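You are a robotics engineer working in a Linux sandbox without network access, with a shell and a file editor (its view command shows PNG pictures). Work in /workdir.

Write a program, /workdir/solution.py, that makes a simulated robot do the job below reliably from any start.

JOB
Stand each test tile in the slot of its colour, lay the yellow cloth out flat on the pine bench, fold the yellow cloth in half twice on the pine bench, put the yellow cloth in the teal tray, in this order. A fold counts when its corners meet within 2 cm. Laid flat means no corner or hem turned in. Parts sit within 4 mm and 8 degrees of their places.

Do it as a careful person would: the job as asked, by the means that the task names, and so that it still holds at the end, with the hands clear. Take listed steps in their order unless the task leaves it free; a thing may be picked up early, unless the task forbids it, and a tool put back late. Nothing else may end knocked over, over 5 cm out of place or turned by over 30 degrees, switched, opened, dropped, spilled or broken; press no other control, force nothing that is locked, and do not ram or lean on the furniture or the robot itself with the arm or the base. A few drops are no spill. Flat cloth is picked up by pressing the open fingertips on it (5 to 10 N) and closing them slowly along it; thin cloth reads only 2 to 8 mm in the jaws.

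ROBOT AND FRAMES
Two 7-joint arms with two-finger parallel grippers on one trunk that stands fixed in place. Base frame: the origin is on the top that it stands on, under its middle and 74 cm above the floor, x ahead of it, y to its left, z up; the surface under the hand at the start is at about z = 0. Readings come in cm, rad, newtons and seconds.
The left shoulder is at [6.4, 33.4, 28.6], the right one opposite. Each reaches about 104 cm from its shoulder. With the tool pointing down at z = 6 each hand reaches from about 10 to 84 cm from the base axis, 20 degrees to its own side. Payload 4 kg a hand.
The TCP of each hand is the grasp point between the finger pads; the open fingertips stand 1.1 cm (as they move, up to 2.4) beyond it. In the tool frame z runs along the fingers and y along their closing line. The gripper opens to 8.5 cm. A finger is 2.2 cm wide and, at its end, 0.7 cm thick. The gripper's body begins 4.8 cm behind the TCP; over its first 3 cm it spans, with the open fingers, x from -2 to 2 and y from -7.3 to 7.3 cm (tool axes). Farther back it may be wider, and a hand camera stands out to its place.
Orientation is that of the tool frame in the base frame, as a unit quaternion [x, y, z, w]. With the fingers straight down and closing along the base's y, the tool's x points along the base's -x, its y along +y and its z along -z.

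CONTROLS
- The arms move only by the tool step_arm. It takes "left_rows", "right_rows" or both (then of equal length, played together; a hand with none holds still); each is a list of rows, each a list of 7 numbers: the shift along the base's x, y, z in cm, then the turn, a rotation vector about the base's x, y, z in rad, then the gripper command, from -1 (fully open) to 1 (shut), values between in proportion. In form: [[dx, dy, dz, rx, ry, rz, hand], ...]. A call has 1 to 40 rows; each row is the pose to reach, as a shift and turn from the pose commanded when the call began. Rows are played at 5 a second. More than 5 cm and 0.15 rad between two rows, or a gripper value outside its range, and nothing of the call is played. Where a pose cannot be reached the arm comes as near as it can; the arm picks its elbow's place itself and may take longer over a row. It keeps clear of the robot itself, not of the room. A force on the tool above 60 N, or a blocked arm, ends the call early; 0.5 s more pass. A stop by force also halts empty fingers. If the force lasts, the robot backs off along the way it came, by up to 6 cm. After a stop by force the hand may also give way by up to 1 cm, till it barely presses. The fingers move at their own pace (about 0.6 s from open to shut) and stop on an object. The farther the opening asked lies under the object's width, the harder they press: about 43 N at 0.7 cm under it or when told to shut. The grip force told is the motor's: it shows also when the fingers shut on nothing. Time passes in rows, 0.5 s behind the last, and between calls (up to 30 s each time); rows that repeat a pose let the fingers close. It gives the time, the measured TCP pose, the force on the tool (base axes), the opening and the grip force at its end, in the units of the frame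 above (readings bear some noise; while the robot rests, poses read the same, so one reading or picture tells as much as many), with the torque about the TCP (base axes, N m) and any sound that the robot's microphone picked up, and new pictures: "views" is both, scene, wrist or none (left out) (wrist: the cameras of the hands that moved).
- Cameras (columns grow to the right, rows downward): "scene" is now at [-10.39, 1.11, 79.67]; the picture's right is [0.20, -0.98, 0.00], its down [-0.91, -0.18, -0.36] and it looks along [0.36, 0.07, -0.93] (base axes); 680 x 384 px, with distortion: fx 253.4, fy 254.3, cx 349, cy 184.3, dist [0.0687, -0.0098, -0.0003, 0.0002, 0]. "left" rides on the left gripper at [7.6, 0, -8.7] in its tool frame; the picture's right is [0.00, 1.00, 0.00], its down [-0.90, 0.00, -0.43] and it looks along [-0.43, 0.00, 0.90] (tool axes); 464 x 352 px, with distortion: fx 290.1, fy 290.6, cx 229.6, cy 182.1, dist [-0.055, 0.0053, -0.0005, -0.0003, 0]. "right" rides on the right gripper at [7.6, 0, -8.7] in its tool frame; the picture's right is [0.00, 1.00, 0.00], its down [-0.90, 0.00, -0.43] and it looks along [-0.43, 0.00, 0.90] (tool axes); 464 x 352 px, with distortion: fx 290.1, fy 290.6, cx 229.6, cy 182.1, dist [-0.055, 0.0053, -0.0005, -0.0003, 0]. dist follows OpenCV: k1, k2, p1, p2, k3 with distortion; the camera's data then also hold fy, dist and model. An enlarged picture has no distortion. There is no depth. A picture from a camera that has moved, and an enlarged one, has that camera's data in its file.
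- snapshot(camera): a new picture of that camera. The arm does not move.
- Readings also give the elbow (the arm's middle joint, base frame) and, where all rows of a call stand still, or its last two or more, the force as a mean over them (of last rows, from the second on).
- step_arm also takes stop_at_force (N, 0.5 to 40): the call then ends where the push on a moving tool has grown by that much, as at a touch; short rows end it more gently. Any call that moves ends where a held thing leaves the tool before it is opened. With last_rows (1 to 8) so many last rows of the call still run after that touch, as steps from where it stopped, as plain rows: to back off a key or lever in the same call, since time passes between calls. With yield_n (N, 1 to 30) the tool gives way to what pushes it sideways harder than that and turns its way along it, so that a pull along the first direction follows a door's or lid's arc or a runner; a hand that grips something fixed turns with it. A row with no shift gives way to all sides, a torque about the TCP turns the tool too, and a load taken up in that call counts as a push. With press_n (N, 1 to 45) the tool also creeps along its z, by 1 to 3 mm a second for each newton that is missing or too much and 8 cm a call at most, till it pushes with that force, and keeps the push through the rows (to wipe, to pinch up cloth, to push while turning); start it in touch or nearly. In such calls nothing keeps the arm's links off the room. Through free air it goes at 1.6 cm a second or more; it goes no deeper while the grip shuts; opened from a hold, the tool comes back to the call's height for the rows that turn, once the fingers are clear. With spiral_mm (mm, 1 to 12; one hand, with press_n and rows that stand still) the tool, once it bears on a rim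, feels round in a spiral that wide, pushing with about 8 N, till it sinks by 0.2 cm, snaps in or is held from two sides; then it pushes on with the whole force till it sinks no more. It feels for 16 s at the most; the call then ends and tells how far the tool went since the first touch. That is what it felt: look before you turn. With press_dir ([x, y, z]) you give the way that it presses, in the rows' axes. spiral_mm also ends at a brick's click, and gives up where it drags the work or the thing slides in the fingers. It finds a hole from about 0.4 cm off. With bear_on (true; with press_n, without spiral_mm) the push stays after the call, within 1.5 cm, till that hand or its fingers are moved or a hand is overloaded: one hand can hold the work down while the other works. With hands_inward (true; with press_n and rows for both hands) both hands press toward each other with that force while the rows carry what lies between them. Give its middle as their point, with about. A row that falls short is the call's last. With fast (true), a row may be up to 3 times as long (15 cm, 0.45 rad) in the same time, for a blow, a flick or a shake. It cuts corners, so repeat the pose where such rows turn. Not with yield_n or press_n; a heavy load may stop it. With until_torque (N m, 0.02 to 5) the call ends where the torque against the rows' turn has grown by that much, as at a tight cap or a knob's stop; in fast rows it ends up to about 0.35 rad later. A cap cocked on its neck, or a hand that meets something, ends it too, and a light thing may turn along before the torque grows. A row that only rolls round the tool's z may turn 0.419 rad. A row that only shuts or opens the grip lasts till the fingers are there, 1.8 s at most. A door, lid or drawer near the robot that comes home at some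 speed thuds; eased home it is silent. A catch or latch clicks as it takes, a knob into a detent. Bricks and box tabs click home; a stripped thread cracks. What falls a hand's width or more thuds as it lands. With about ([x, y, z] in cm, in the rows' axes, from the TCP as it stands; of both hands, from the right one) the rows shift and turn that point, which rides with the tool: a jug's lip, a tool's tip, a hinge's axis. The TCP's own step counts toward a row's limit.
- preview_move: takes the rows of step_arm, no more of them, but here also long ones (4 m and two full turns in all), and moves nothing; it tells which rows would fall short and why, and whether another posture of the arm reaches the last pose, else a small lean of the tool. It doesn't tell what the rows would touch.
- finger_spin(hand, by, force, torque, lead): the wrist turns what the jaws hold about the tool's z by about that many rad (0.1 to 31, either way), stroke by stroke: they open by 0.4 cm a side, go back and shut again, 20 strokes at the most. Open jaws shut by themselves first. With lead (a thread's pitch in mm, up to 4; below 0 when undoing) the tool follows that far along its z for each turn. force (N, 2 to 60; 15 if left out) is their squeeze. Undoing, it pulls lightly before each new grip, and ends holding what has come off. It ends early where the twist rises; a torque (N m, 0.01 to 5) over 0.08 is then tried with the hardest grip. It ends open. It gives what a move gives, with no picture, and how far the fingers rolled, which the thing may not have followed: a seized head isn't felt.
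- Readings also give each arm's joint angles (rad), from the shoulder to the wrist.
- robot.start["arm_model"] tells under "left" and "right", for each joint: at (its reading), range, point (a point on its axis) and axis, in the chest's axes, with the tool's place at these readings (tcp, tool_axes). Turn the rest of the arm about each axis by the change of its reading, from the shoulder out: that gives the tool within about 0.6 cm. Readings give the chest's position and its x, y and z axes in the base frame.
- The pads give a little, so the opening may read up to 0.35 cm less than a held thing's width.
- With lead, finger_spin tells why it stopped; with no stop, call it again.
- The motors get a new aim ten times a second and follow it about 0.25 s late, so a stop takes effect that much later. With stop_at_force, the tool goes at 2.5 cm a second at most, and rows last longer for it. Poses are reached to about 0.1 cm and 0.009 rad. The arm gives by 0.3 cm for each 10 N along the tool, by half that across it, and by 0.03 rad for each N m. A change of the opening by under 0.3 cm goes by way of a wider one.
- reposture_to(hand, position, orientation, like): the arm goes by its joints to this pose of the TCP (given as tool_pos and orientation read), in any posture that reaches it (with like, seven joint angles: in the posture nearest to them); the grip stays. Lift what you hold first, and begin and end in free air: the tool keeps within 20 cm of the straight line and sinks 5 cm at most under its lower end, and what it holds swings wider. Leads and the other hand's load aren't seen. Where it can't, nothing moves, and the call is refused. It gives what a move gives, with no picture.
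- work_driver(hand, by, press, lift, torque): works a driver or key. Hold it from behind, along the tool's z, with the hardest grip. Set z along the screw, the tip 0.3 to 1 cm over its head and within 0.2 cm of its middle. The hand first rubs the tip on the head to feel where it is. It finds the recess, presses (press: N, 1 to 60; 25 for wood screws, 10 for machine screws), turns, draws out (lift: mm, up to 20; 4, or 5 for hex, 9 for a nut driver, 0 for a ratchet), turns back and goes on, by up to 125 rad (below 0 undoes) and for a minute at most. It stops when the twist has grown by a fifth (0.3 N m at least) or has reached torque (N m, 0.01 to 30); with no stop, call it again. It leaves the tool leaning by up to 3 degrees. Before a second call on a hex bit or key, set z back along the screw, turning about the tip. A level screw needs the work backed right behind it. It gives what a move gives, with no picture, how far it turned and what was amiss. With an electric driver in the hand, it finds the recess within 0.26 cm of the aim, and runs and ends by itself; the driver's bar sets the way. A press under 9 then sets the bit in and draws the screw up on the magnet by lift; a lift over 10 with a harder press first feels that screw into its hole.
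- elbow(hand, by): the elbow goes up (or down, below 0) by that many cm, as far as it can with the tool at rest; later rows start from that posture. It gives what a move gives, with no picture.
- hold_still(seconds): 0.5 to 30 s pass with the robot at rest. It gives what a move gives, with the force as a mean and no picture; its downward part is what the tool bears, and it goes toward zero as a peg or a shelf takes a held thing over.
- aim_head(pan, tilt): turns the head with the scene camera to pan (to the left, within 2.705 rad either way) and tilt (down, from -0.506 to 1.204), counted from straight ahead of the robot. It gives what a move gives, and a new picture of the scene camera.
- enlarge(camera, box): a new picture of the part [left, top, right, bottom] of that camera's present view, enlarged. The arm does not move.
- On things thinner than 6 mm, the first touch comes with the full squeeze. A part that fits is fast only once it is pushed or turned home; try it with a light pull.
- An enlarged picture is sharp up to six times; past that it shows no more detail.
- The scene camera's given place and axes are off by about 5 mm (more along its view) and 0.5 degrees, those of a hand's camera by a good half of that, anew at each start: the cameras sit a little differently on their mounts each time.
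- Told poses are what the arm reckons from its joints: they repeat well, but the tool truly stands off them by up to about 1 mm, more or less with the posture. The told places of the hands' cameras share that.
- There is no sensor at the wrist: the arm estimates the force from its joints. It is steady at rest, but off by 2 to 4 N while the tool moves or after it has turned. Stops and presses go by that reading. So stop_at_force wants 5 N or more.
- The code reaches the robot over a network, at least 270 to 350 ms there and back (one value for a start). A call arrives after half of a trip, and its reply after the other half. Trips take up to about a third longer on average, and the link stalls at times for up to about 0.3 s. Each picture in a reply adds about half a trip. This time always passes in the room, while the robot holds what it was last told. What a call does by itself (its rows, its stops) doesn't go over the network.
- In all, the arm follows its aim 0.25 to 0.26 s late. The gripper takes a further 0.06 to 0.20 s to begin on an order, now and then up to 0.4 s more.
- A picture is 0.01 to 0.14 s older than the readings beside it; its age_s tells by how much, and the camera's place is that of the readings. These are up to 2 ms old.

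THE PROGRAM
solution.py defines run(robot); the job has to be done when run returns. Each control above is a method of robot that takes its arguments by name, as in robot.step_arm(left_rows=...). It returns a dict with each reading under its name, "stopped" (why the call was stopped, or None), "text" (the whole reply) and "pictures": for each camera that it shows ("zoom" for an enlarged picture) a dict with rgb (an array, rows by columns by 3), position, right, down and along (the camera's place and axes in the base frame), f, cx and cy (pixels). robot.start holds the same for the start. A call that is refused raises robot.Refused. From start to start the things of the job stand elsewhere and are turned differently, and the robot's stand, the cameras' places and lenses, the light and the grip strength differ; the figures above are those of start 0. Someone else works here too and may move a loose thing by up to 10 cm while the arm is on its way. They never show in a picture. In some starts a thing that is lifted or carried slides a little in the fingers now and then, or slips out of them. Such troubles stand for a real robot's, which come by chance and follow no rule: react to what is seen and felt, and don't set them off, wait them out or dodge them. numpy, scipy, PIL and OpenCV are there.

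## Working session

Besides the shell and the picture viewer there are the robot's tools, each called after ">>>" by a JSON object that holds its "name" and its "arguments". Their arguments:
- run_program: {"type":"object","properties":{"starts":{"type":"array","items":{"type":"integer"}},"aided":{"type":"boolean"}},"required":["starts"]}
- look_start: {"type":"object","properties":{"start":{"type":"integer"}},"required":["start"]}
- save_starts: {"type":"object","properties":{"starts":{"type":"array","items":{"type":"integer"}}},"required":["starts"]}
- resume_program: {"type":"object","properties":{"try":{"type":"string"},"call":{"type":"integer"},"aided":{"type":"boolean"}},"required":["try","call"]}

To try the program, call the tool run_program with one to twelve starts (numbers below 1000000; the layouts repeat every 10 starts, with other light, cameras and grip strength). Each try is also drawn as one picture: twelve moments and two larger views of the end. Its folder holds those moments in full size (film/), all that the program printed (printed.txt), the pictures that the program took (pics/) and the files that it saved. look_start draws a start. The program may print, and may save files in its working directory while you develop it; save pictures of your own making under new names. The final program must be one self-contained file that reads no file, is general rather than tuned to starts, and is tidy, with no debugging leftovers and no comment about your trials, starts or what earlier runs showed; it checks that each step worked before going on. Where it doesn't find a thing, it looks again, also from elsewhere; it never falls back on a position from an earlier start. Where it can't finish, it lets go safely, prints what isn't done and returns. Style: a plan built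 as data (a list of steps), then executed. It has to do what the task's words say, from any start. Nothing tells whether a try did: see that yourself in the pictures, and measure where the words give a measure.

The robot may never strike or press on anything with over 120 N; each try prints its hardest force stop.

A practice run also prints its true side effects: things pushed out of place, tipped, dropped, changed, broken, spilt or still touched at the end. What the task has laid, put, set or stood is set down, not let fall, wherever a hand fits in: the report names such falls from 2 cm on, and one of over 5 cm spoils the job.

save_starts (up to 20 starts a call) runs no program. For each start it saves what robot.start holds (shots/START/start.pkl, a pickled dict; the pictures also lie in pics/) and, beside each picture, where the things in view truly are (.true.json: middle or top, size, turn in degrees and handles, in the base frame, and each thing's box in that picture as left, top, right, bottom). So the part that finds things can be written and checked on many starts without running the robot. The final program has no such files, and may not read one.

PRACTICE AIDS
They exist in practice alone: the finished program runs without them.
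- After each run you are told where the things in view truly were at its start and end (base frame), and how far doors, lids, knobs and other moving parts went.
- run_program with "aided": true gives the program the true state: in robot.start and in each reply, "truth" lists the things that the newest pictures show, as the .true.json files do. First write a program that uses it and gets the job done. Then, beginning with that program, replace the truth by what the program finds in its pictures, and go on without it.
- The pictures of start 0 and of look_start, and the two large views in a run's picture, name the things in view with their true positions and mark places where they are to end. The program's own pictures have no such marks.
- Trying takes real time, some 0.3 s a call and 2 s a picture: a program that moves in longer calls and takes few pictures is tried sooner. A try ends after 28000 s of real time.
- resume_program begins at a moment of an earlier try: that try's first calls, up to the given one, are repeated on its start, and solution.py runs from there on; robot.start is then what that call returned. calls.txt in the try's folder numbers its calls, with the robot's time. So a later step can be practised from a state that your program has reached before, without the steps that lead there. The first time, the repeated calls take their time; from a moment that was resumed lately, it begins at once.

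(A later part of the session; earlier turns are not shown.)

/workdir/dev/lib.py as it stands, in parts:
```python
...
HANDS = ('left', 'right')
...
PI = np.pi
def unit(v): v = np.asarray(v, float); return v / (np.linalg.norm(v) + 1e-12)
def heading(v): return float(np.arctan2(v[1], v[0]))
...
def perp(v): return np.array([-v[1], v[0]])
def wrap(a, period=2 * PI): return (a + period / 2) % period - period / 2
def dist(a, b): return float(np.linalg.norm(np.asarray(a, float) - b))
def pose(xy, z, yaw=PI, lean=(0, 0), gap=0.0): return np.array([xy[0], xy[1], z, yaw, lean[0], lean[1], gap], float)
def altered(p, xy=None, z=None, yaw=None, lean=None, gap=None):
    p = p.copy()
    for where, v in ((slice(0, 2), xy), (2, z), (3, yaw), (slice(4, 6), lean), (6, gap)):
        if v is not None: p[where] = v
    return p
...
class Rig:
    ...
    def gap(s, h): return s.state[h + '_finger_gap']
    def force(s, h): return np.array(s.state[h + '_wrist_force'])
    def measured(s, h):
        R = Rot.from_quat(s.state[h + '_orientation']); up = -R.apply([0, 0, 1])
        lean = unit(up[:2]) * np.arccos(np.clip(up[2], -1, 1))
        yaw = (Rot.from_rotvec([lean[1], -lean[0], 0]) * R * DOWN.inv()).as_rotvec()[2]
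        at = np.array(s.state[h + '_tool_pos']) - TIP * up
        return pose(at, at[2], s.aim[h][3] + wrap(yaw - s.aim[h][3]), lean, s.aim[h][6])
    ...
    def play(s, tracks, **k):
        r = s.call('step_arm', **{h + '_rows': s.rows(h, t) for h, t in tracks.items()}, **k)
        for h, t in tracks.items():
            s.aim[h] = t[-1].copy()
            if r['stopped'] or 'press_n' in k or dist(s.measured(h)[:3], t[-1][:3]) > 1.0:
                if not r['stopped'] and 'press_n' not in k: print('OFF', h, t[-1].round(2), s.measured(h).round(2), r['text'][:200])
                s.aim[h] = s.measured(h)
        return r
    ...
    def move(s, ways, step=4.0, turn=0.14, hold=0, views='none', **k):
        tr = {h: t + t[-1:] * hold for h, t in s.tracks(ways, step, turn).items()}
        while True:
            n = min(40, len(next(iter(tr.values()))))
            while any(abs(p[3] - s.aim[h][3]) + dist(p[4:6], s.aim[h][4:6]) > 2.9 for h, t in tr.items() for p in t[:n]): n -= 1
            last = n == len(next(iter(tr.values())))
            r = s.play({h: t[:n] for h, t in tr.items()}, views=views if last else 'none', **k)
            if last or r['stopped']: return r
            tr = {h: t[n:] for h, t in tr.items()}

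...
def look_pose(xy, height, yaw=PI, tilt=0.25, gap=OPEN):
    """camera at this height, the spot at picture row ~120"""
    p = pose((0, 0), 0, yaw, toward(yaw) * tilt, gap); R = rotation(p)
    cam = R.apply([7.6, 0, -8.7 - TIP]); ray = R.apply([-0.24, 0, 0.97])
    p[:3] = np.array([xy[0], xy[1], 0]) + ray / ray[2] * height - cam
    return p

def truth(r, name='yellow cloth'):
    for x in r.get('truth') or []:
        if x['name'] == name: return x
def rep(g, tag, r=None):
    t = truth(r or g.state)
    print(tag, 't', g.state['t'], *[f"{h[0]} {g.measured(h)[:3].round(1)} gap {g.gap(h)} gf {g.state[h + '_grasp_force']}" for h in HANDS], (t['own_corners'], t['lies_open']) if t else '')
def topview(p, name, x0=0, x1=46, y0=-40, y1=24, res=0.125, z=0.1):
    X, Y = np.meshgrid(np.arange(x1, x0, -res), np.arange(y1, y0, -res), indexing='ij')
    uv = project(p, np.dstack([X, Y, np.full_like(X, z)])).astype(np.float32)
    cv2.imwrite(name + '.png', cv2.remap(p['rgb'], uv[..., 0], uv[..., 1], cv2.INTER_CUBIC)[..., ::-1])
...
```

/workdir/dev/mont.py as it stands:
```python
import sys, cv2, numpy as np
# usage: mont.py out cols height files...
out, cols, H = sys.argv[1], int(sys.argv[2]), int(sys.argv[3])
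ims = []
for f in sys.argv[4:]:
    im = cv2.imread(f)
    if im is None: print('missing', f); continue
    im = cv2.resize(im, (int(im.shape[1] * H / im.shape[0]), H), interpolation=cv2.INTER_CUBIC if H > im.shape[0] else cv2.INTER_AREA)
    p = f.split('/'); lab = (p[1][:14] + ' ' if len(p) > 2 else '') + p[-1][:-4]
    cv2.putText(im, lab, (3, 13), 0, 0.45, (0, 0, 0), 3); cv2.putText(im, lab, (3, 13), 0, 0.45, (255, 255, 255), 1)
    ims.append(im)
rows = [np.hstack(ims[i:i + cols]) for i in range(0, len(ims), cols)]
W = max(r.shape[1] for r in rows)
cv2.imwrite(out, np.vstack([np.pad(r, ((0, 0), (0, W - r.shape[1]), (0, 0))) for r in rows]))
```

View /workdir/tmp/a.png

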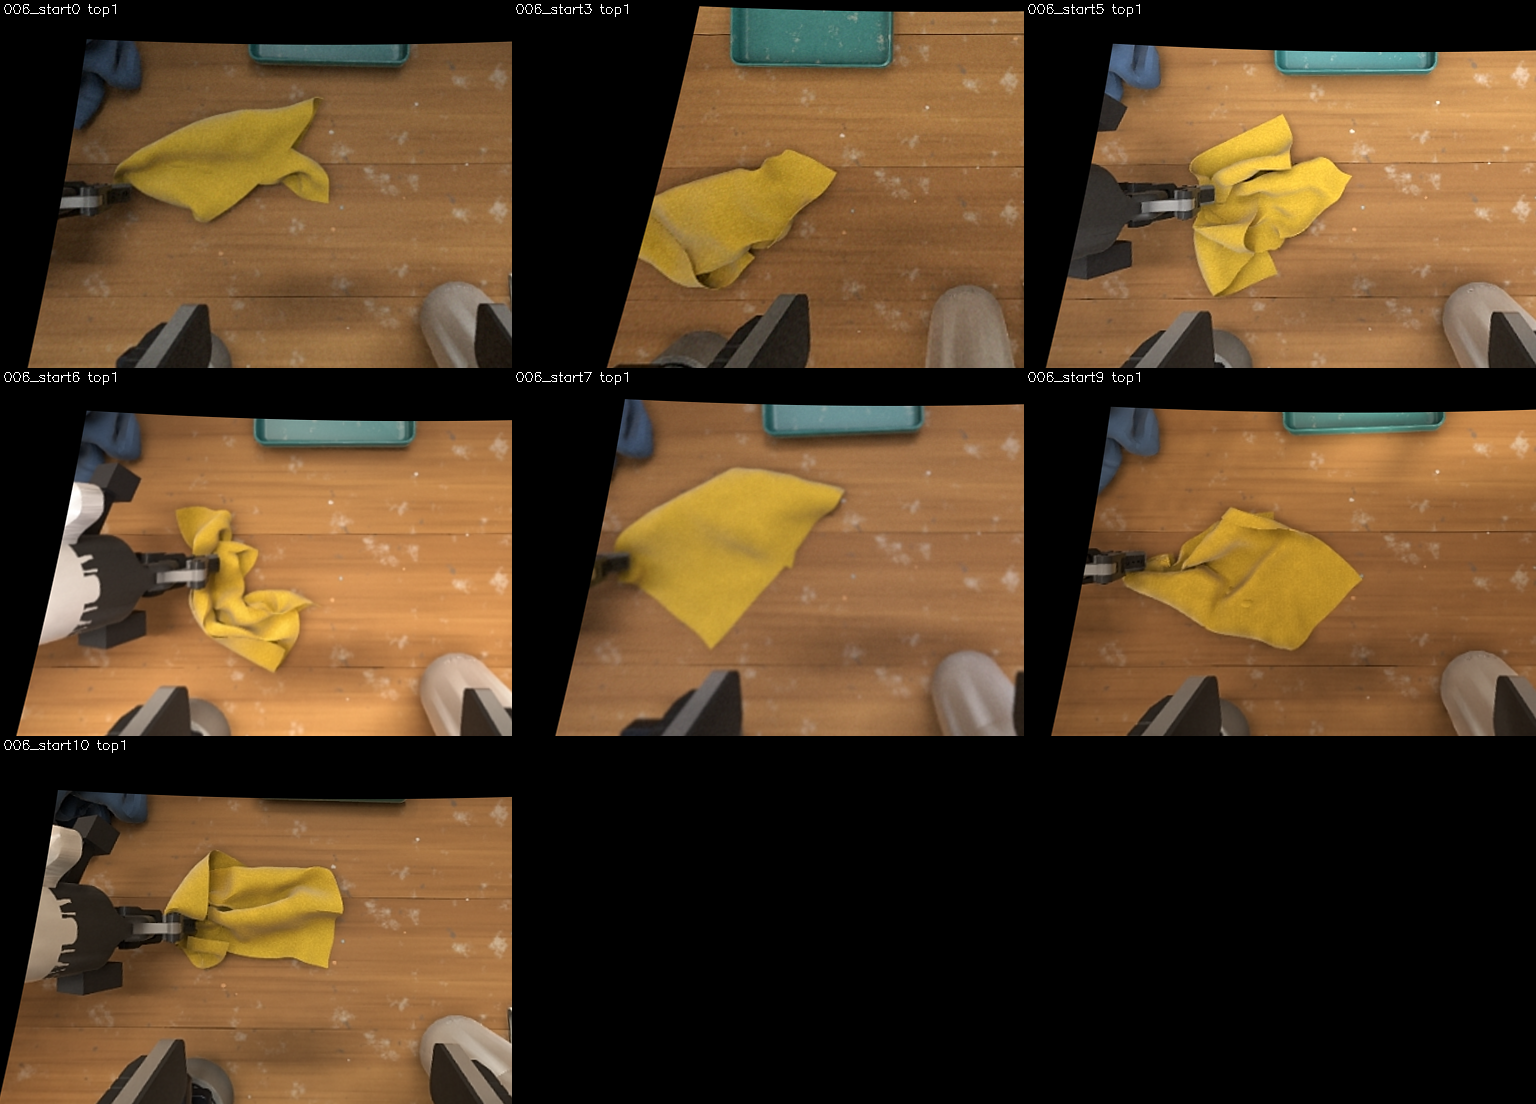

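```bash
cd /workdir; for s in 0 3 7 2; do cat runs/006_start$s/calls.txt | head -9 | tr '\n' ';'; echo; done; ls runs/006_start10/film; python3 dev/mont.py tmp/a.png 2 384 $(ls runs/006_start10/film/*.png | sed -n '4p;8p;11,12p')
```

```text
1 8.8 s step_arm;2 10.4 s step_arm;3 11.9 s step_arm;4 13.7 s step_arm;5 17.6 s step_arm;6 21.6 s step_arm;7 27.6 s step_arm;8 30.4 s step_arm;9 31.1 s preview_move;
1 7.3 s step_arm;2 8.5 s step_arm;3 9.9 s step_arm;4 11.7 s step_arm;5 14.7 s step_arm;6 19.3 s step_arm;7 25.0 s step_arm;8 27.0 s step_arm;
1 5.4 s step_arm;2 10.8 s step_arm;3 12.0 s step_arm;4 13.4 s step_arm;5 15.3 s step_arm;6 27.6 s step_arm;7 31.6 s step_arm;8 37.4 s step_arm;9 40.0 s step_arm;
1 8.7 s step_arm;2 10.3 s step_arm;3 11.8 s step_arm;4 13.6 s step_arm;5 21.4 s step_arm;6 22.6 s step_arm;7 27.4 s step_arm;
00_0s.png
01_0s.png
02_9s.png
03_9s.png
04_17s.png
05_17s.png
06_21s.png
07_21s.png
08_27s.png
09_27s.png
10_31s.png
11_31s.png
```

View /workdir/tmp/a.png

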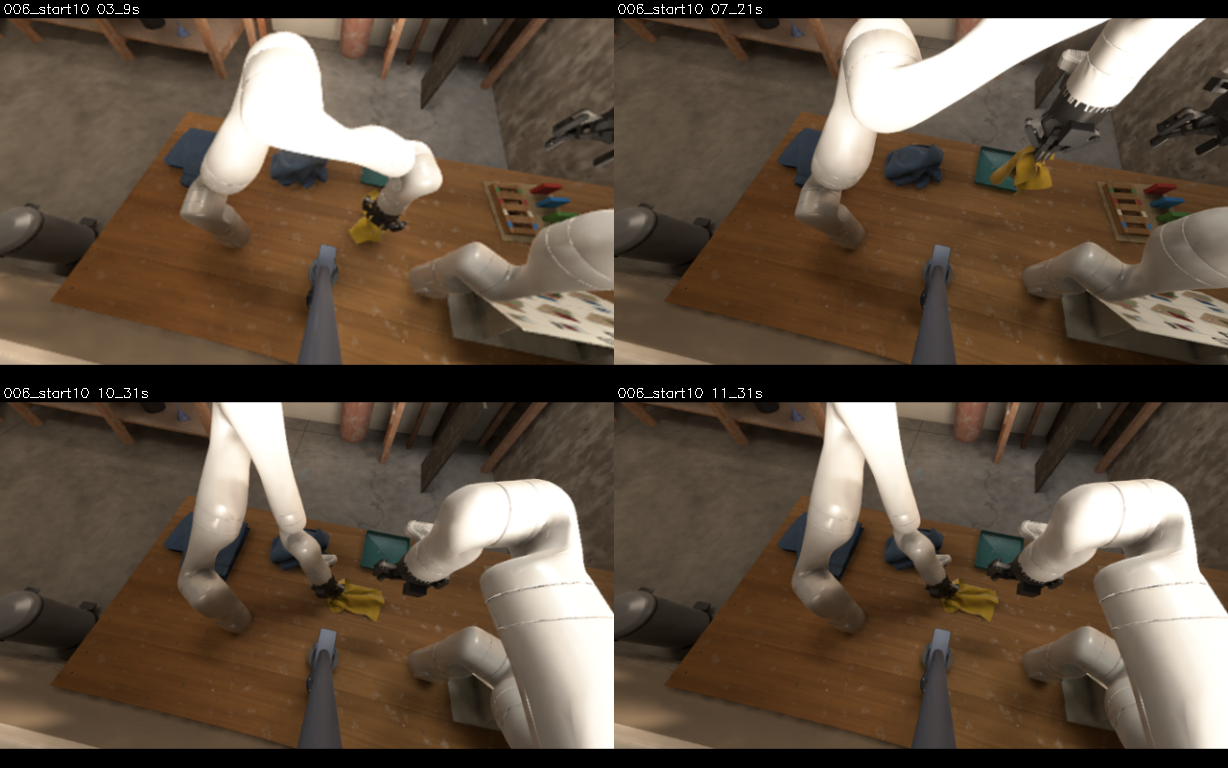

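```bash
cd /workdir
python3 - <<'EOF'
s=open('/workdir/dev/lib.py').read()
s=s.replace("print('OFF', h, t[-1].round(2), s.measured(h).round(2), r['text'][:200])","print('OFF', h, t[-1].round(2), s.measured(h).round(2))")
s=s.replace("            if last or r['stopped']: return r\n","            if last or r['stopped'] or any(dist(s.aim[h][:3], t[n - 1][:3]) > 1 for h, t in tr.items()): return r\n")
s+='''
def pinch2(g, goals, n=7, steps=6, views='none', rise=0.1):
    low = {h: altered(p, z=0.6 + 1.1 * np.sin(np.linalg.norm(p[4:6]))) for h, p in goals.items()}
    g.move(low, step=2.5, views=views)
    g.play({h: [g.aim[h]] * 5 for h in goals}, press_n=n)
    print('  touch', [(g.aim[h][2].round(2), g.force(h)) for h in goals])
    tr = {}
    for h, p in goals.items():
        tr[h] = [altered(g.aim[h], z=g.aim[h][2] + rise * (i + 1) / steps, gap=p[6] * (1 - (i + 1) / steps)) for i in range(steps)]
        tr[h] += tr[h][-1:] * 2
    r = g.play(tr, views=views); rep(g, 'pinched'); print('  ', [g.force(h) for h in goals])
def edge_pinch(corner, along, inward, yaw0, side=1.5, depth=1.2, gap=3.2):
    """closing across the edge; along: unit along the edge from the corner; inward: unit into the cloth"""
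    yaw = yaw0 + wrap(heading(along) - yaw0, PI)
    return pose(np.array(corner[:2]) + side * along + depth * inward, 6, yaw, gap=gap)
'''
open('/workdir/dev/lib.py','w').write(s)
EOF
cat > dev/e5.py <<'EOF'
def run(robot):
    g = Rig(robot)
    L = g.aim['left']
    g.move({'left': [altered(L, z=1.0), altered(L, z=1.0, gap=3), altered(L, z=15, gap=3)], 'right': [pose((46.8, -27), 8, PI, gap=4)]})
    g.move({'right': [pose((47, -26.6), 0.9, PI, gap=4), pose((47, -26.6), 0.9, PI, gap=0)]}, hold=3); rep(g, 'rim')
    g.move({'right': pose((47, -50), 0.9)}, step=2); print(g.force('right'))
    g.move({'right': [pose((47, -50), 0.9, gap=3), pose((47, -50), 0.9, gap=3), pose((47, -50), 10, gap=3)]}, views='scene'); print(truth(g.state, 'teal tray'))
    c = np.array(truth(g.state)['own_corners'])[:, :2]
    e = unit(c[2] - c[1]); n = -perp(e)
    a = edge_pinch(c[2], -e, n, PI * 0.8); b = edge_pinch(c[1], e, n, PI * 0.8, side=2.2)
    print(a.round(2), b.round(2))
    g.move({'left': [altered(a, z=15), a], 'right': [altered(b, z=15), b]})
    pinch2(g, {'left': a, 'right': b}, views='wrist')
    w = dist(a[:2], b[:2])
    def both(x, z, lean=0): return {'left': pose((x, -11 + w / 2), z, PI / 2, (lean, 0)), 'right': pose((x, -11 - w / 2), z, PI / 2, (lean, 0))}
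    g.move({h: altered(g.aim[h], z=12) for h in HANDS}); rep(g, 'lift')
    g.move(both(30, 30, 0.3), views='scene', hold=3); rep(g, 'hang'); print(g.state['left_elbow'], g.state['right_elbow'], g.state['left_joint angles'], g.state['right_joint angles'])
    way = [both(22, 27, 0.5), both(24, 22, 0.5), both(32, 14, 0.4), both(42, 6, 0.2), both(48, 1.0, 0)]
    g.move({h: [p[h] for p in way] for h in HANDS}, step=2, views='both'); rep(g, 'laid')
    g.move({h: [altered(g.aim[h], gap=2.5)] * 3 + [altered(g.aim[h], gap=2.5, z=10)] for h in HANDS})
    g.move({'left': look_pose((35, -11), 42), 'right': pose((40, -45), 20, PI, gap=3)}, views='both'); rep(g, 'free')
    topview(g.state['pictures']['left'], 'top1', 10, 60)
EOF
cat dev/lib.py dev/e5.py > solution.py
```

```text
(no output)
```

>>> {"name": "resume_program", "arguments": {"try": "006_start7", "call": 8, "aided": true}}

```text
start 7: the program ran to its end; ended at 84 s after 13 calls; force stops 0; side effects: none; picture: runs/007_start7/film.png
truly, at the start (base frame, cm): curing rest middle [39.8, -63.8, 2.3], turned 96.0 degrees; green test tile middle [38.4, -77.0, 3.9], turned 96.0 degrees; red test tile middle [49.5, -75.8, 3.9], turned 96.0 degrees; cream test tile middle [32.8, -77.6, 3.9], turned 96.0 degrees; blue test tile middle [43.9, -76.4, 3.9], turned 96.0 degrees; yellow cloth middle [23.9, -14.1, 1.7], its own corners [[25.1, -12.3, 1.4], [36.3, -14.5, 0.9], [19.9, -20.1, 0.1], [12.4, -9.5, 0.1]], 28% lying open; pine bench top [17.0, -24.2, 0.0], turned -90.0 degrees; linen tray top [46.8, -17.4, 0.4], turned 92.0 degrees; curing leaflet middle [7.5, -63.2, 13.3], turned 80.0 degrees; teal tray middle [46.8, -17.4, 1.3], turned 92.0 degrees; blue work shorts middle [40.1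, 16.9, 3.4], its own corners (two of the hem, then the upper outer ends) [[44.7, 15.9, 0.1], [43.8, 28.8, 0.1], [33.4, 28.7, 0.6], [30.8, 13.9, 0.2]], the middle of its top edge [38.1, 24.5, 0.1], 18% lying open; curing board middle [40.4, -69.7, 0.5], turned 96.0 degrees
truly, at the end (base frame, cm): curing rest middle [39.8, -63.8, 2.3], turned 96.0 degrees; green test tile middle [38.4, -77.0, 3.9], turned 96.0 degrees; red test tile middle [49.5, -75.8, 3.9], turned 96.0 degrees; blue test tile middle [43.9, -76.4, 3.9], turned 96.0 degrees; yellow cloth middle [35.5, -19.7, 1.4], its own corners [[24.9, -22.7, 3.9], [47.6, -23.5, 1.0], [26.8, -22.1, 0.5], [31.9, -15.3, 0.1]], 31% lying open; pine bench top [17.0, -24.2, 0.0], turned -90.0 degrees; linen tray top [47.2, -40.6, 0.4], turned 90.0 degrees; teal tray middle [47.2, -40.6, 1.3], turned 90.0 degrees; curing board middle [40.4, -69.7, 0.5], turned 96.0 degrees; curing leaflet middle [7.5, -63.2, 13.3], turned 80.0 degrees; blue work shorts middle [40.1, 16.9, 3.4], its own corners (two of the hem, then the upper outer ends) [[44.7, 15.9, 0.1], [43.8, 28.8, 0.1], [33.4, 28.7, 0.6], [30.8, 13.9, 0.2]], the middle of its top edge [38.1, 24.5, 0.1], 18% lying open
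rim t 44.4 l [21.9  8.5 15. ] gap 3.0 gf 0.1 r [ 47.  -26.6   1. ] gap 0.28 gf 20.5 ([[20.9, -11.1, 0.1], [30.6, -17.6, 0.6], [10.8, -1.3, 0.5], [16.8, 3.3, 0.1]], 0.45)
[ 2.4 -3.2 -0.6]
{'name': 'teal tray', 'centre': [47.2, -40.6, 1.3], 'size': [19.0, 19.0, 2.5], 'yaw': 90.0, 'tilt': 0, 'foot_top_z': [0.0, 2.5]}
[12.72 -1.33  6.    2.45  0.    0.    3.2 ] [ 29.66 -15.28   6.     2.45   0.     0.     3.2 ]
  touch [(np.float64(0.18), array([-0.3, -4.4,  3.2])), (np.float64(0.07), array([ 0.4, -3.2,  7.1]))]
pinched t 65.7 l [12.8 -1.3  0.3] gap 0.0 gf 20.0 r [ 29.7 -15.3   0.2] gap 0.2 gf 25.0 ([[20.7, -11.6, 0.1], [31.2, -16.6, 0.4], [11.1, -0.9, 0.2], [17.2, 3.2, 0.1]], 0.45)
   [array([ 0.2, -4.5,  2.4]), array([-0.3, -3.5,  7.5])]
lift t 67.4 l [12.8 -1.4 12. ] gap 0.0 gf 20.8 r [ 29.6 -15.3  11.7] gap 0.16 gf 24.7 ([[19.5, -12.1, 0.1], [31.1, -16.6, 11.9], [13.0, -7.2, 0.4], [17.7, 2.2, 0.1]], 0.4)
hang t 70.6 l [29.9  0.  30. ] gap 0.0 gf 20.5 r [ 29.9 -22.   29.7] gap 0.2 gf 24.4 ([[24.1, -23.6, 4.6], [30.0, -24.0, 30.0], [23.6, -24.7, 11.4], [27.7, -15.4, 0.1]], 0.2)
[15.59, 19.4, 67.18] [11.5, -32.31, 70.3] [0.991, 0.401, 0.339, 1.36, -0.311, 1.641, 0.929] [0.232, 0.133, -0.086, 1.721, -0.086, 1.578, -1.871]
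laid t 76.5 l [48. -0.  1.] gap 0.0 gf 20.4 r [ 47.9 -22.    0.8] gap 0.2 gf 24.8 ([[24.8, -22.9, 3.8], [47.9, -23.9, 0.9], [26.8, -21.9, 0.6], [31.9, -15.3, 0.1]], 0.31)
free t 83.2 l [ 30.  -11.   29.3] gap 8.53 gf 0.0 r [ 39.9 -45.1  19.8] gap 2.88 gf 0.1 ([[24.9, -22.7, 3.9], [47.6, -23.5, 1.0], [26.8, -22.1, 0.5], [31.9, -15.3, 0.1]], 0.31)
```

```bash
cd /workdir; D=$(ls -d runs/* | tail -1); echo $D; cat $D/calls.txt | tr '\n' ';'; python3 dev/mont.py tmp/a.png 3 330 $(ls $D/pics/*.png | grep -v /000_ | tail -n 12 | head -10) $D/top1.png
```

```text
runs/007_start7
1 5.4 s step_arm;2 10.8 s step_arm;3 12.0 s step_arm;4 13.4 s step_arm;5 15.3 s step_arm;6 27.6 s step_arm;7 31.6 s step_arm;8 37.4 s step_arm;9 41.6 s step_arm;10 44.4 s step_arm;11 47.8 s step_arm;12 50.1 s step_arm;13 53.7 s step_arm;14 55.3 s step_arm;15 57.4 s step_arm;16 65.7 s step_arm;17 67.4 s step_arm;18 70.6 s step_arm;19 76.5 s step_arm;20 79.4 s step_arm;21 83.2 s step_arm;
```

View /workdir/tmp/a.png

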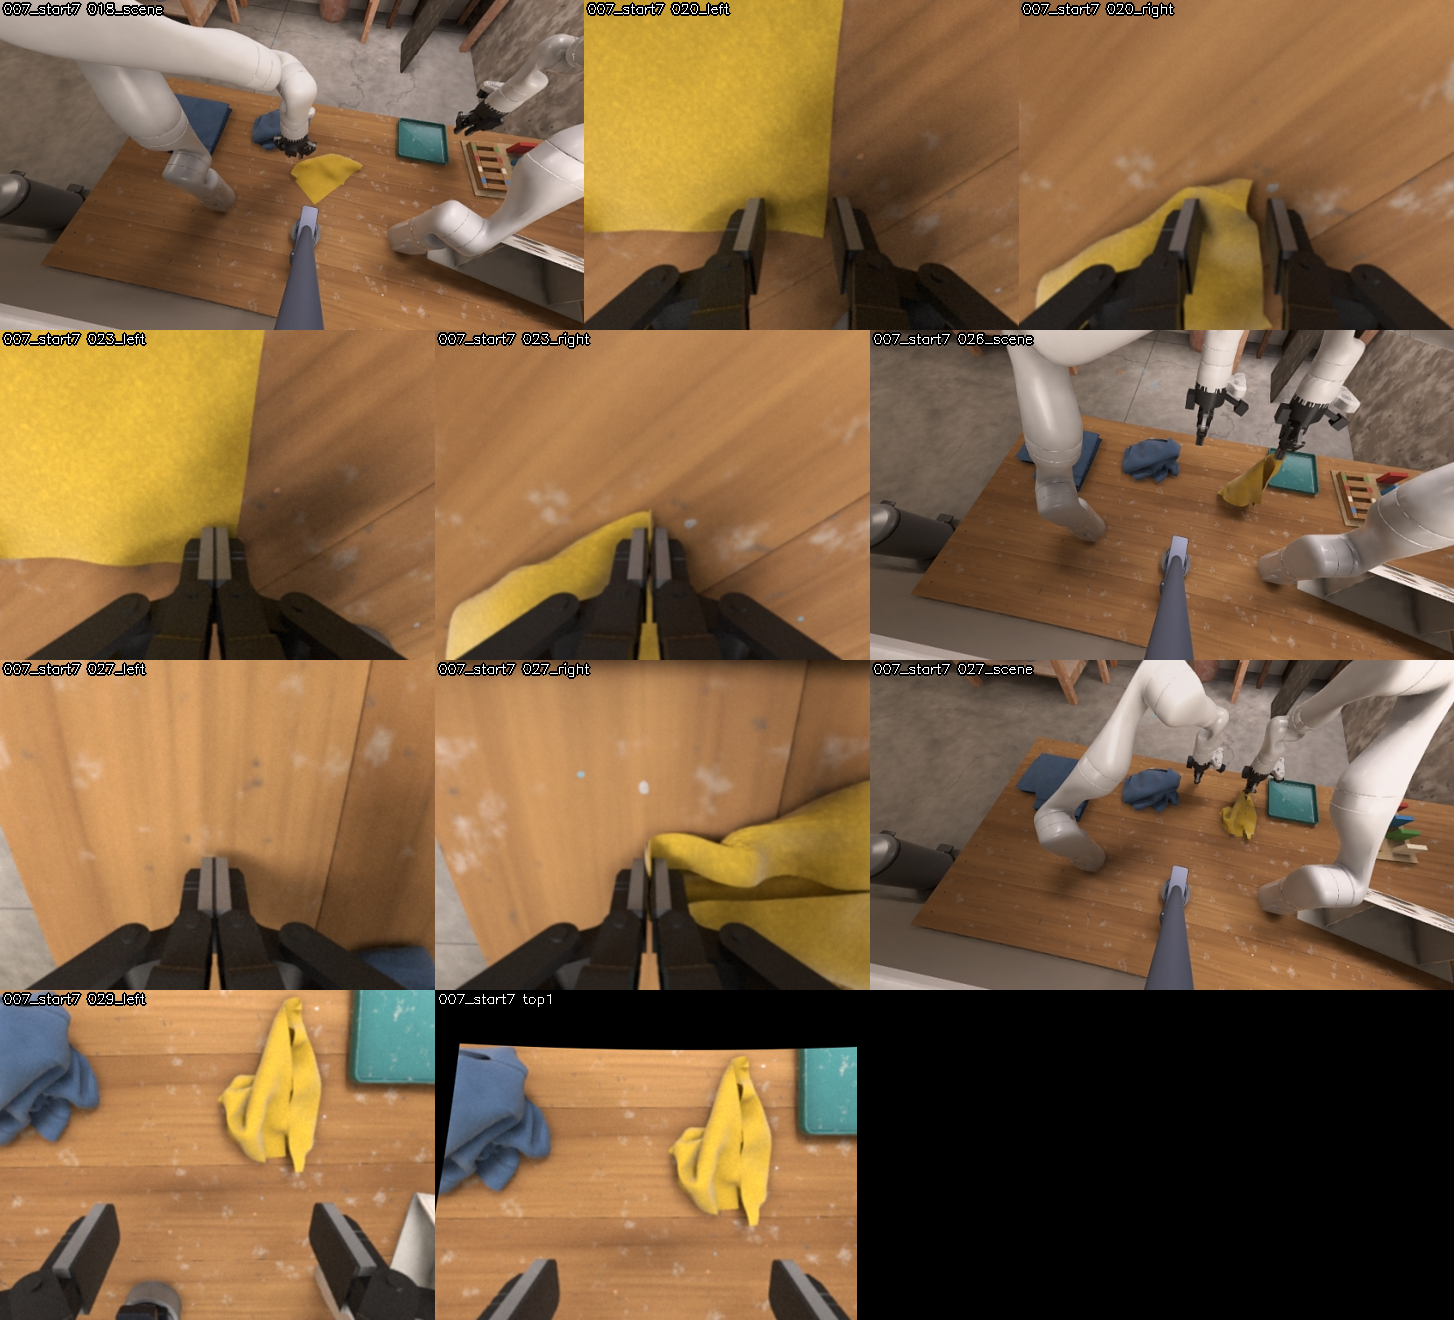

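```bash
cd /workdir; cat >> dev/lib.py <<'EOF'
def pinch3(g, goals, n=7, steps=4, views='none', rise=0.1, tag=''):
    low = {h: altered(p, z=0.7 + 1.1 * np.sin(np.linalg.norm(p[4:6]))) for h, p in goals.items()}
    g.move(low, step=2.5, views=views, hold=2)
    bias = {h: g.force(h)[2] for h in goals}; t0 = g.state['t']
    for it in range(4):
        tr = {}
        for h in goals:
            f = g.force(h)[2] - bias[h]
            dz = 0.75 if it == 0 else (n - f) * 0.03 + (0.15 if f < 1.5 else 0)
            tr[h] = [altered(g.aim[h], z=g.aim[h][2] - dz)] * 3
        g.play(tr)
        if all(abs(g.force(h)[2] - bias[h] - n) < 1.5 for h in goals): break
    info = [(it, round(g.aim[h][2], 2), round(g.measured(h)[2], 2), round(bias[h], 1), round(g.force(h)[2] - bias[h], 1)) for h in goals]; t1 = g.state['t']
    tr = {}
    for h, p in goals.items():
        tr[h] = [altered(g.aim[h], z=g.aim[h][2] + rise * (i + 1) / steps, gap=p[6] * (1 - (i + 1) / steps)) for i in range(steps)]
        tr[h] += tr[h][-1:] * 2
    r = g.play(tr, views=views)
    print(tag, 'touch', *[' '.join(map(str, i)) + ' |' for i in info], 'closed', *[f"{g.gap(h)} gf {g.state[h + '_grasp_force']} F {g.force(h)[2] - bias[h]:.1f} |" for h in goals], 'dt %.1f %.1f' % (t1 - t0, g.state['t'] - t1))
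EOF
cat > dev/e6.py <<'EOF'
def run(robot):
    g = Rig(robot)
    c = np.array(truth(g.state)['own_corners'])[:, :2]
    e = unit(c[2] - c[1]); n = -perp(e)
    a = edge_pinch(c[2], -e, n, PI * 0.8, 1.6, 2.2, 3.2); b = edge_pinch(c[1], e, n, PI * 0.8, side=2.2)
    g.move({'left': [altered(a, z=15), a], 'right': [altered(b, z=15), b]})
    pinch3(g, {'left': a, 'right': b}, views='wrist')
    if min(g.gap('left'), g.gap('right')) < 0.1: return
    w = dist(a[:2], b[:2])
    def both(x, z, lean=0): return {'left': pose((x, -11 + w / 2), z, PI / 2, (lean, 0)), 'right': pose((x, -11 - w / 2), z, PI / 2, (lean, 0))}
    g.move({h: altered(g.aim[h], z=12) for h in HANDS}); rep(g, 'lift')
    g.move(both(30, 30, 0.3), views='scene', hold=3); rep(g, 'hang')
    way = [both(22, 27, 0.5), both(24, 22, 0.5), both(32, 14, 0.4), both(42, 6, 0.2), both(48, 1.0, 0)]
    g.move({h: [p[h] for p in way] for h in HANDS}, step=2, views='both'); rep(g, 'laid')
    g.move({h: [altered(g.aim[h], gap=2.5), altered(g.aim[h], gap=2.5, z=10)] for h in HANDS})
    g.move({'left': look_pose((35, -11), 42), 'right': pose((40, -45), 20, PI, gap=3)}, views='wrist'); rep(g, 'free')
    topview(g.state['pictures']['left'], 'top1', 10, 60)
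EOF
cat dev/lib.py dev/e6.py > solution.py
```

```text
(no output)
```

>>> {"name": "resume_program", "arguments": {"try": "007_start7", "call": 12, "aided": true}}

```text
start 7: the program ran to its end; ended at 81 s after 10 calls; force stops 0; side effects: none; picture: runs/008_start7/film.png
truly, at the start (base frame, cm): curing rest middle [39.8, -63.8, 2.3], turned 96.0 degrees; green test tile middle [38.4, -77.0, 3.9], turned 96.0 degrees; red test tile middle [49.5, -75.8, 3.9], turned 96.0 degrees; cream test tile middle [32.8, -77.6, 3.9], turned 96.0 degrees; blue test tile middle [43.9, -76.4, 3.9], turned 96.0 degrees; yellow cloth middle [23.9, -14.1, 1.7], its own corners [[25.1, -12.3, 1.4], [36.3, -14.5, 0.9], [19.9, -20.1, 0.1], [12.4, -9.5, 0.1]], 28% lying open; pine bench top [17.0, -24.2, 0.0], turned -90.0 degrees; linen tray top [46.8, -17.4, 0.4], turned 92.0 degrees; curing leaflet middle [7.5, -63.2, 13.3], turned 80.0 degrees; teal tray middle [46.8, -17.4, 1.3], turned 92.0 degrees; blue work shorts middle [40.1, 16.9, 3.4], its own corners (two of the hem, then the upper outer ends) [[44.7, 15.9, 0.1], [43.8, 28.8, 0.1], [33.4, 28.7, 0.6], [30.8, 13.9, 0.2]], the middle of its top edge [38.1, 24.5, 0.1], 18% lying open; curing board middle [40.4, -69.7, 0.5], turned 96.0 degrees
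truly, at the end (base frame, cm): curing rest middle [39.8, -63.8, 2.3], turned 96.0 degrees; green test tile middle [38.4, -77.0, 3.9], turned 96.0 degrees; red test tile middle [49.5, -75.8, 3.9], turned 96.0 degrees; blue test tile middle [43.9, -76.4, 3.9], turned 96.0 degrees; yellow cloth middle [37.0, -11.5, 0.2], its own corners [[22.9, -25.1, 0.1], [49.4, -24.4, 0.7], [50.0, 1.8, 1.1], [24.1, 2.5, 0.1]], 95% lying open; pine bench top [17.0, -24.2, 0.0], turned -90.0 degrees; linen tray top [47.2, -40.6, 0.4], turned 90.0 degrees; teal tray middle [47.2, -40.6, 1.3], turned 90.0 degrees; curing board middle [40.4, -69.7, 0.5], turned 96.0 degrees; curing leaflet middle [7.5, -63.2, 13.3], turned 80.0 degrees; blue work shorts middle [40.1, 16.9, 3.4], its own corners (two of the hem, then the upper outer ends) [[44.7, 15.9, 0.1], [43.8, 28.8, 0.1], [33.4, 28.7, 0.6], [30.8, 13.9, 0.2]], the middle of its top edge [38.1, 24.5, 0.1], 18% lying open
 touch 1 -0.18 0.07 2.8 5.7 | 1 -0.12 0.1 -1.7 5.9 | closed 0.96 gf 21.0 F 4.2 | 0.2 gf 25.2 F 6.0 | dt 3.1 3.2
lift t 65.4 l [13.4 -0.6 12. ] gap 0.16 gf 24.8 r [ 29.7 -15.3  11.9] gap 0.16 gf 24.9 ([[19.6, -11.5, 0.1], [31.1, -16.5, 12.2], [11.9, 0.7, 12.3], [16.8, 2.6, 0.1]], 0.39)
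hang t 68.7 l [30.  -0.  30.1] gap 0.16 gf 24.9 r [ 30.  -21.9  30. ] gap 0.2 gf 25.0 ([[26.7, -22.2, 4.0], [30.1, -23.8, 30.3], [30.1, 2.0, 30.3], [26.3, 1.9, 6.3]], 0.13)
laid t 74.7 l [48. -0.  1.] gap 0.16 gf 24.3 r [ 48.1 -21.9   1. ] gap 0.2 gf 25.1 ([[22.9, -25.1, 0.1], [48.0, -23.7, 1.2], [48.1, 2.0, 1.3], [24.1, 2.5, 0.1]], 0.88)
free t 81.0 l [ 30.1 -10.9  29.4] gap 8.48 gf 0.0 r [ 40.  -45.1  20. ] gap 2.96 gf 0.2 ([[22.9, -25.1, 0.1], [49.4, -24.4, 0.7], [50.0, 1.8, 1.1], [24.1, 2.5, 0.1]], 0.95)
```

```bash
cd /workdir; D=$(ls -d runs/* | tail -1); echo $D; tail -n +12 $D/calls.txt | tr '\n' ';'; python3 dev/mont.py tmp/a.png 3 330 $(ls $D/pics/*.png | grep -v /000_ | tail -n 10 | head -8) $D/top1.png
```

```text
runs/008_start7
12 50.1 s step_arm;13 54.5 s step_arm;14 57.1 s step_arm;15 58.8 s step_arm;16 60.2 s step_arm;17 63.4 s step_arm;18 65.4 s step_arm;19 68.7 s step_arm;20 74.7 s step_arm;21 77.4 s step_arm;22 81.0 s step_arm;
```

View /workdir/tmp/a.png

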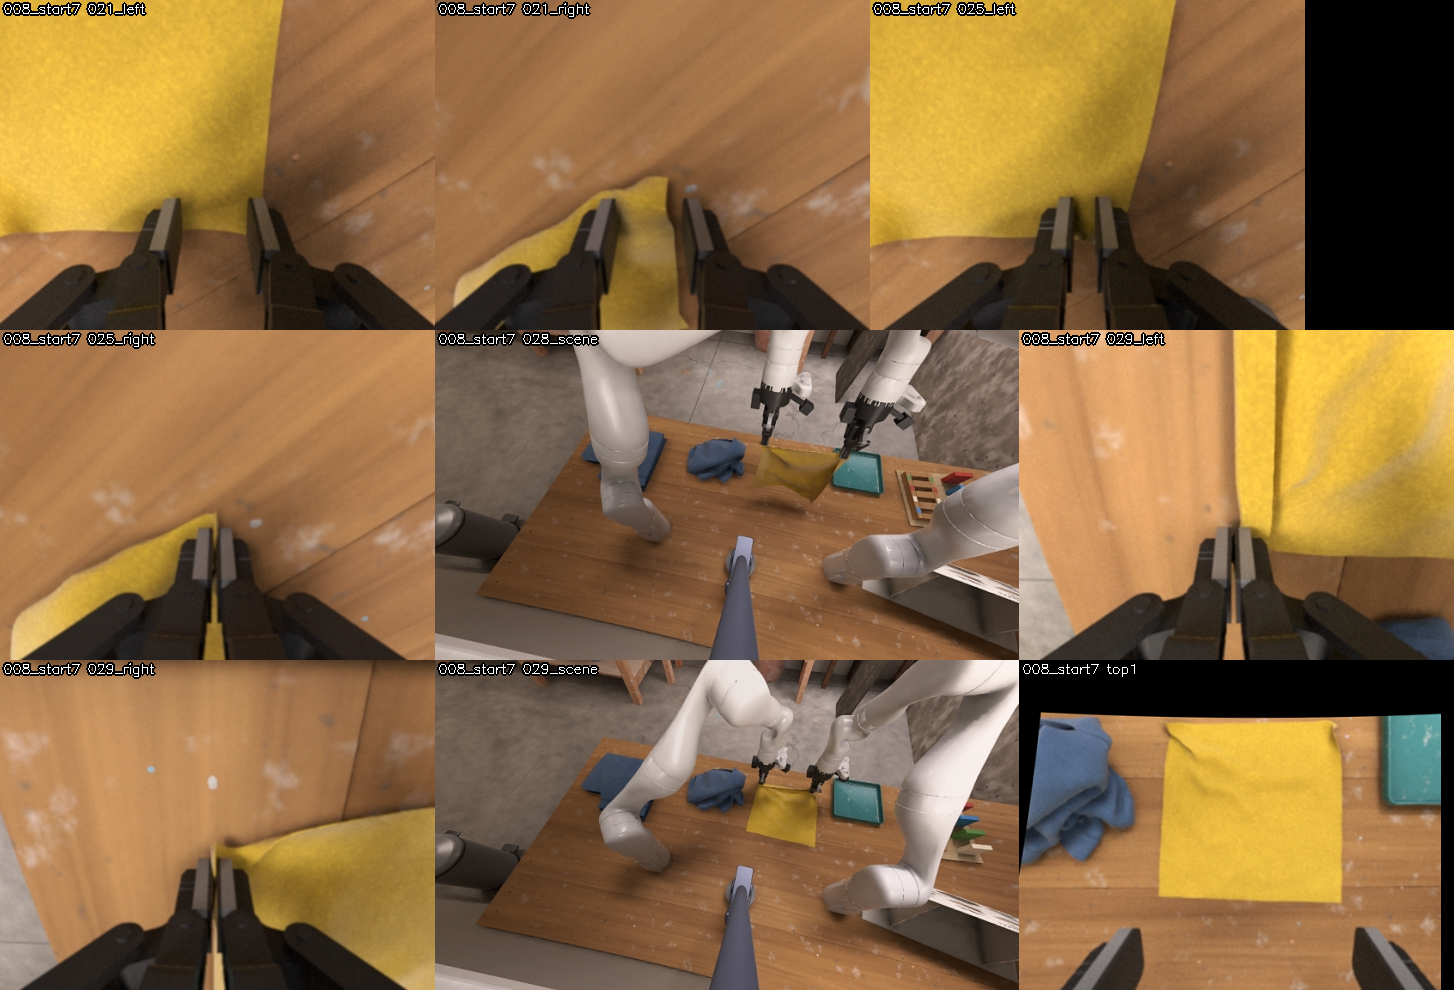

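```bash
cd /workdir
cat > dev/e7.py <<'EOF'
def corners(g): return np.array(truth(g.state)['own_corners'])
def run(robot):
    g = Rig(robot)
    g.move({'left': pose((26, 0), 12, PI, gap=3), 'right': pose((48, -8), 12, PI, gap=3)})
    trials = [(3.2, 2.1, 7, 3, 'sweep'), (2.2, 1.5, 7, 2, 'sweep'), (2.2, 1.5, 7, 1, 'wide'), (2.6, 1.3, 9, 2, 'sweep'), (1.6, 1.3, 7, 1, 'sweep'), (2.6, 1.7, 4, 2, 'wide')]
    for i, (gap, depth, n, steps, rel) in enumerate(trials):
        c = corners(g)[:, :2]; e = unit(c[2] - c[3]); inw = -perp(e)
        P = {'left': edge_pinch(c[3], e, inw, PI, 1.6, depth, gap), 'right': edge_pinch(c[2], -e, inw, PI, 1.6, depth, gap)}
        g.move({h: altered(P[h], z=3) for h in HANDS})
        pinch3(g, P, n, steps, tag=str(trials[i]))
        g.move({h: [altered(g.aim[h], z=0.5), altered(g.aim[h], z=6, xy=g.aim[h][:2] + inw * 1.5)] for h in HANDS}, step=1.5, hold=2, views='wrist' if i < 2 else 'none')
        print('  up', g.gap('left'), g.gap('right'), corners(g)[[3, 2]].tolist())
        way = {}
        for h in HANDS:
            p = altered(P[h], xy=P[h][:2] + inw * (gap / 2 - 0.6), z=0.5, gap=0)
            if rel == 'sweep': way[h] = [p, altered(p, gap=2.0), altered(p, gap=3.5, xy=p[:2] - inw * 2), altered(p, gap=3.5, xy=p[:2] - inw * 5.5), altered(p, gap=3.5, xy=p[:2] - inw * 5.5, z=4)]
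            else: way[h] = [p, altered(p, gap=7), altered(p, gap=7, z=4)]
        g.move(way, step=1.2)
        print('  down', corners(g).tolist(), truth(g.state)['lies_open'], g.state['t'])
    g.move({'left': look_pose((35, -11), 42), 'right': pose((40, -45), 20, PI, gap=3)}, views='wrist'); rep(g, 'free')
    topview(g.state['pictures']['left'], 'top1', 10, 60)
EOF
cat dev/lib.py dev/e7.py > solution.py
```

```text
(no output)
```

>>> {"name": "resume_program", "arguments": {"try": "008_start7", "call": 22, "aided": true}}

```text
start 7: the program ran to its end; ended at 197 s after 50 calls; force stops 0; side effects: work shorts was pushed out of place; picture: runs/009_start7/film.png
truly, at the start (base frame, cm): curing rest middle [39.8, -63.8, 2.3], turned 96.0 degrees; green test tile middle [38.4, -77.0, 3.9], turned 96.0 degrees; red test tile middle [49.5, -75.8, 3.9], turned 96.0 degrees; cream test tile middle [32.8, -77.6, 3.9], turned 96.0 degrees; blue test tile middle [43.9, -76.4, 3.9], turned 96.0 degrees; yellow cloth middle [23.9, -14.1, 1.7], its own corners [[25.1, -12.3, 1.4], [36.3, -14.5, 0.9], [19.9, -20.1, 0.1], [12.4, -9.5, 0.1]], 28% lying open; pine bench top [17.0, -24.2, 0.0], turned -90.0 degrees; linen tray top [46.8, -17.4, 0.4], turned 92.0 degrees; curing leaflet middle [7.5, -63.2, 13.3], turned 80.0 degrees; teal tray middle [46.8, -17.4, 1.3], turned 92.0 degrees; blue work shorts middle [40.1, 16.9, 3.4], its own corners (two of the hem, then the upper outer ends) [[44.7, 15.9, 0.1], [43.8, 28.8, 0.1], [33.4, 28.7, 0.6], [30.8, 13.9, 0.2]], the middle of its top edge [38.1, 24.5, 0.1], 18% lying open; curing board middle [40.4, -69.7, 0.5], turned 96.0 degrees
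truly, at the end (base frame, cm): curing rest middle [39.8, -63.8, 2.3], turned 96.0 degrees; green test tile middle [38.4, -77.0, 3.9], turned 96.0 degrees; red test tile middle [49.5, -75.8, 3.9], turned 96.0 degrees; blue test tile middle [43.9, -76.4, 3.9], turned 96.0 degrees; yellow cloth middle [36.7, -4.2, 0.2], its own corners [[27.9, -21.4, 0.1], [52.8, -12.4, 0.7], [44.6, 13.1, 0.3], [20.2, 4.2, 0.1]], 97% lying open; pine bench top [17.0, -24.2, 0.0], turned -90.0 degrees; linen tray top [47.2, -40.6, 0.4], turned 90.0 degrees; teal tray middle [47.2, -40.6, 1.3], turned 90.0 degrees; curing board middle [40.4, -69.7, 0.5], turned 96.0 degrees; curing leaflet middle [7.5, -63.2, 13.3], turned 80.0 degrees; blue work shorts middle [37.8, 21.8, 3.1], its own corners (two of the hem, then the upper outer ends) [[42.9, 20.8, 0.1], [40.2, 34.1, 0.1], [29.9, 32.8, 0.5], [29.3, 16.7, 0.2]], the middle of its top edge [35.1, 28.9, 0.1], 18% lying open
(3.2, 2.1, 7, 3, 'sweep') touch 3 -0.17 0.04 2.1 6.5 | 3 -0.37 0.07 -0.6 6.4 | closed 0.2 gf 5.1 F 5.7 | 0.88 gf 24.3 F 6.0 | dt 5.7 7.3
  up 0.16 0.2 [[27.0, 0.7, 3.4], [50.2, -1.7, 5.5]]
  down [[22.9, -23.6, 0.1], [49.5, -22.4, 0.7], [49.5, 3.6, 0.6], [23.7, 3.7, 0.1]] 0.96 108.8
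(2.2, 1.5, 7, 2, 'sweep') touch 2 -0.18 0.12 2.3 7.4 | 2 -0.21 0.11 -1.4 5.8 | closed 0.0 gf 19.9 F 4.3 | 0.24 gf 5.5 F 4.3 | dt 4.3 6.9
  up 0.0 0.24 [[23.9, 4.2, 0.1], [49.0, 0.7, 5.9]]
  down [[24.2, -23.2, 0.1], [50.5, -20.3, 0.7], [49.3, 3.5, 0.1], [23.2, 4.1, 0.1]] 0.96 129.5
(2.2, 1.5, 7, 1, 'wide') touch 3 -0.11 0.13 3.4 6.2 | 3 -0.23 0.15 -1.2 6.9 | closed 0.0 gf 19.4 F 2.8 | 0.0 gf 20.0 F 4.8 | dt 5.7 1.9
  up 0.0 0.0 [[23.3, 4.2, 0.2], [49.2, 2.7, 0.1]]
  down [[25.8, -22.6, 0.1], [51.8, -18.1, 0.7], [49.1, 5.4, 0.1], [23.0, 4.3, 0.1]] 0.95 145.1
(2.6, 1.3, 9, 2, 'sweep') touch 3 -0.18 0.1 3.2 9.4 | 3 -0.42 0.14 -1.3 7.8 | closed 0.24 gf 3.6 F 5.3 | 0.0 gf 20.3 F 7.3 | dt 5.7 6.9
  up 0.16 0.0 [[25.1, 3.1, 3.0], [46.8, 7.7, 0.4]]
  down [[26.0, -22.7, 0.1], [51.8, -16.1, 0.7], [46.3, 9.2, 0.1], [21.6, 4.4, 0.1]] 0.94 166.8
(1.6, 1.3, 7, 1, 'sweep') touch 1 -0.07 0.16 3.6 6.1 | 1 -0.15 0.18 -0.9 5.8 | closed 0.0 gf 15.2 F 2.3 | 0.0 gf 18.7 F 4.1 | dt 2.9 1.4
  up 0.0 0.0 [[21.7, 4.5, 0.1], [46.9, 7.5, 0.1]]
  down [[28.1, -21.4, 0.1], [52.9, -12.3, 0.7], [46.3, 10.7, 0.1], [21.1, 4.8, 0.1]] 0.96 180.4
(2.6, 1.7, 4, 2, 'wide') touch 0 -0.05 0.13 2.3 5.0 | 0 -0.05 0.18 -1.7 3.7 | closed 0.16 gf 24.9 F 3.9 | 0.0 gf 20.5 F 3.1 | dt 1.4 2.2
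  up 0.12 0.0 [[22.6, 4.2, 3.8], [44.7, 13.0, 0.4]]
  down [[27.9, -21.4, 0.1], [52.8, -12.4, 0.7], [44.6, 13.1, 0.3], [20.2, 4.2, 0.1]] 0.97 192.1
free t 196.4 l [ 30.1 -11.   29.4] gap 8.48 gf 0.1 r [ 40.  -44.9  20. ] gap 3.0 gf 0.0 ([[27.9, -21.4, 0.1], [52.8, -12.4, 0.7], [44.6, 13.1, 0.3], [20.2, 4.2, 0.1]], 0.97)
```

```bash
cd /workdir; D=$(ls -d runs/* | tail -1); echo $D; cat $D/printed.txt | head -8; python3 dev/mont.py tmp/a.png 3 330 $(ls $D/pics/*.png | grep -v /000_ | tail -n 6 | head -4) $D/top1.png
```

```text
runs/009_start7
(3.2, 2.1, 7, 3, 'sweep') touch 3 -0.17 0.04 2.1 6.5 | 3 -0.37 0.07 -0.6 6.4 | closed 0.2 gf 5.1 F 5.7 | 0.88 gf 24.3 F 6.0 | dt 5.7 7.3
  up 0.16 0.2 [[27.0, 0.7, 3.4], [50.2, -1.7, 5.5]]
  down [[22.9, -23.6, 0.1], [49.5, -22.4, 0.7], [49.5, 3.6, 0.6], [23.7, 3.7, 0.1]] 0.96 108.8
(2.2, 1.5, 7, 2, 'sweep') touch 2 -0.18 0.12 2.3 7.4 | 2 -0.21 0.11 -1.4 5.8 | closed 0.0 gf 19.9 F 4.3 | 0.24 gf 5.5 F 4.3 | dt 4.3 6.9
  up 0.0 0.24 [[23.9, 4.2, 0.1], [49.0, 0.7, 5.9]]
  down [[24.2, -23.2, 0.1], [50.5, -20.3, 0.7], [49.3, 3.5, 0.1], [23.2, 4.1, 0.1]] 0.96 129.5
(2.2, 1.5, 7, 1, 'wide') touch 3 -0.11 0.13 3.4 6.2 | 3 -0.23 0.15 -1.2 6.9 | closed 0.0 gf 19.4 F 2.8 | 0.0 gf 20.0 F 4.8 | dt 5.7 1.9
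  up 0.0 0.0 [[23.3, 4.2, 0.2], [49.2, 2.7, 0.1]]
```

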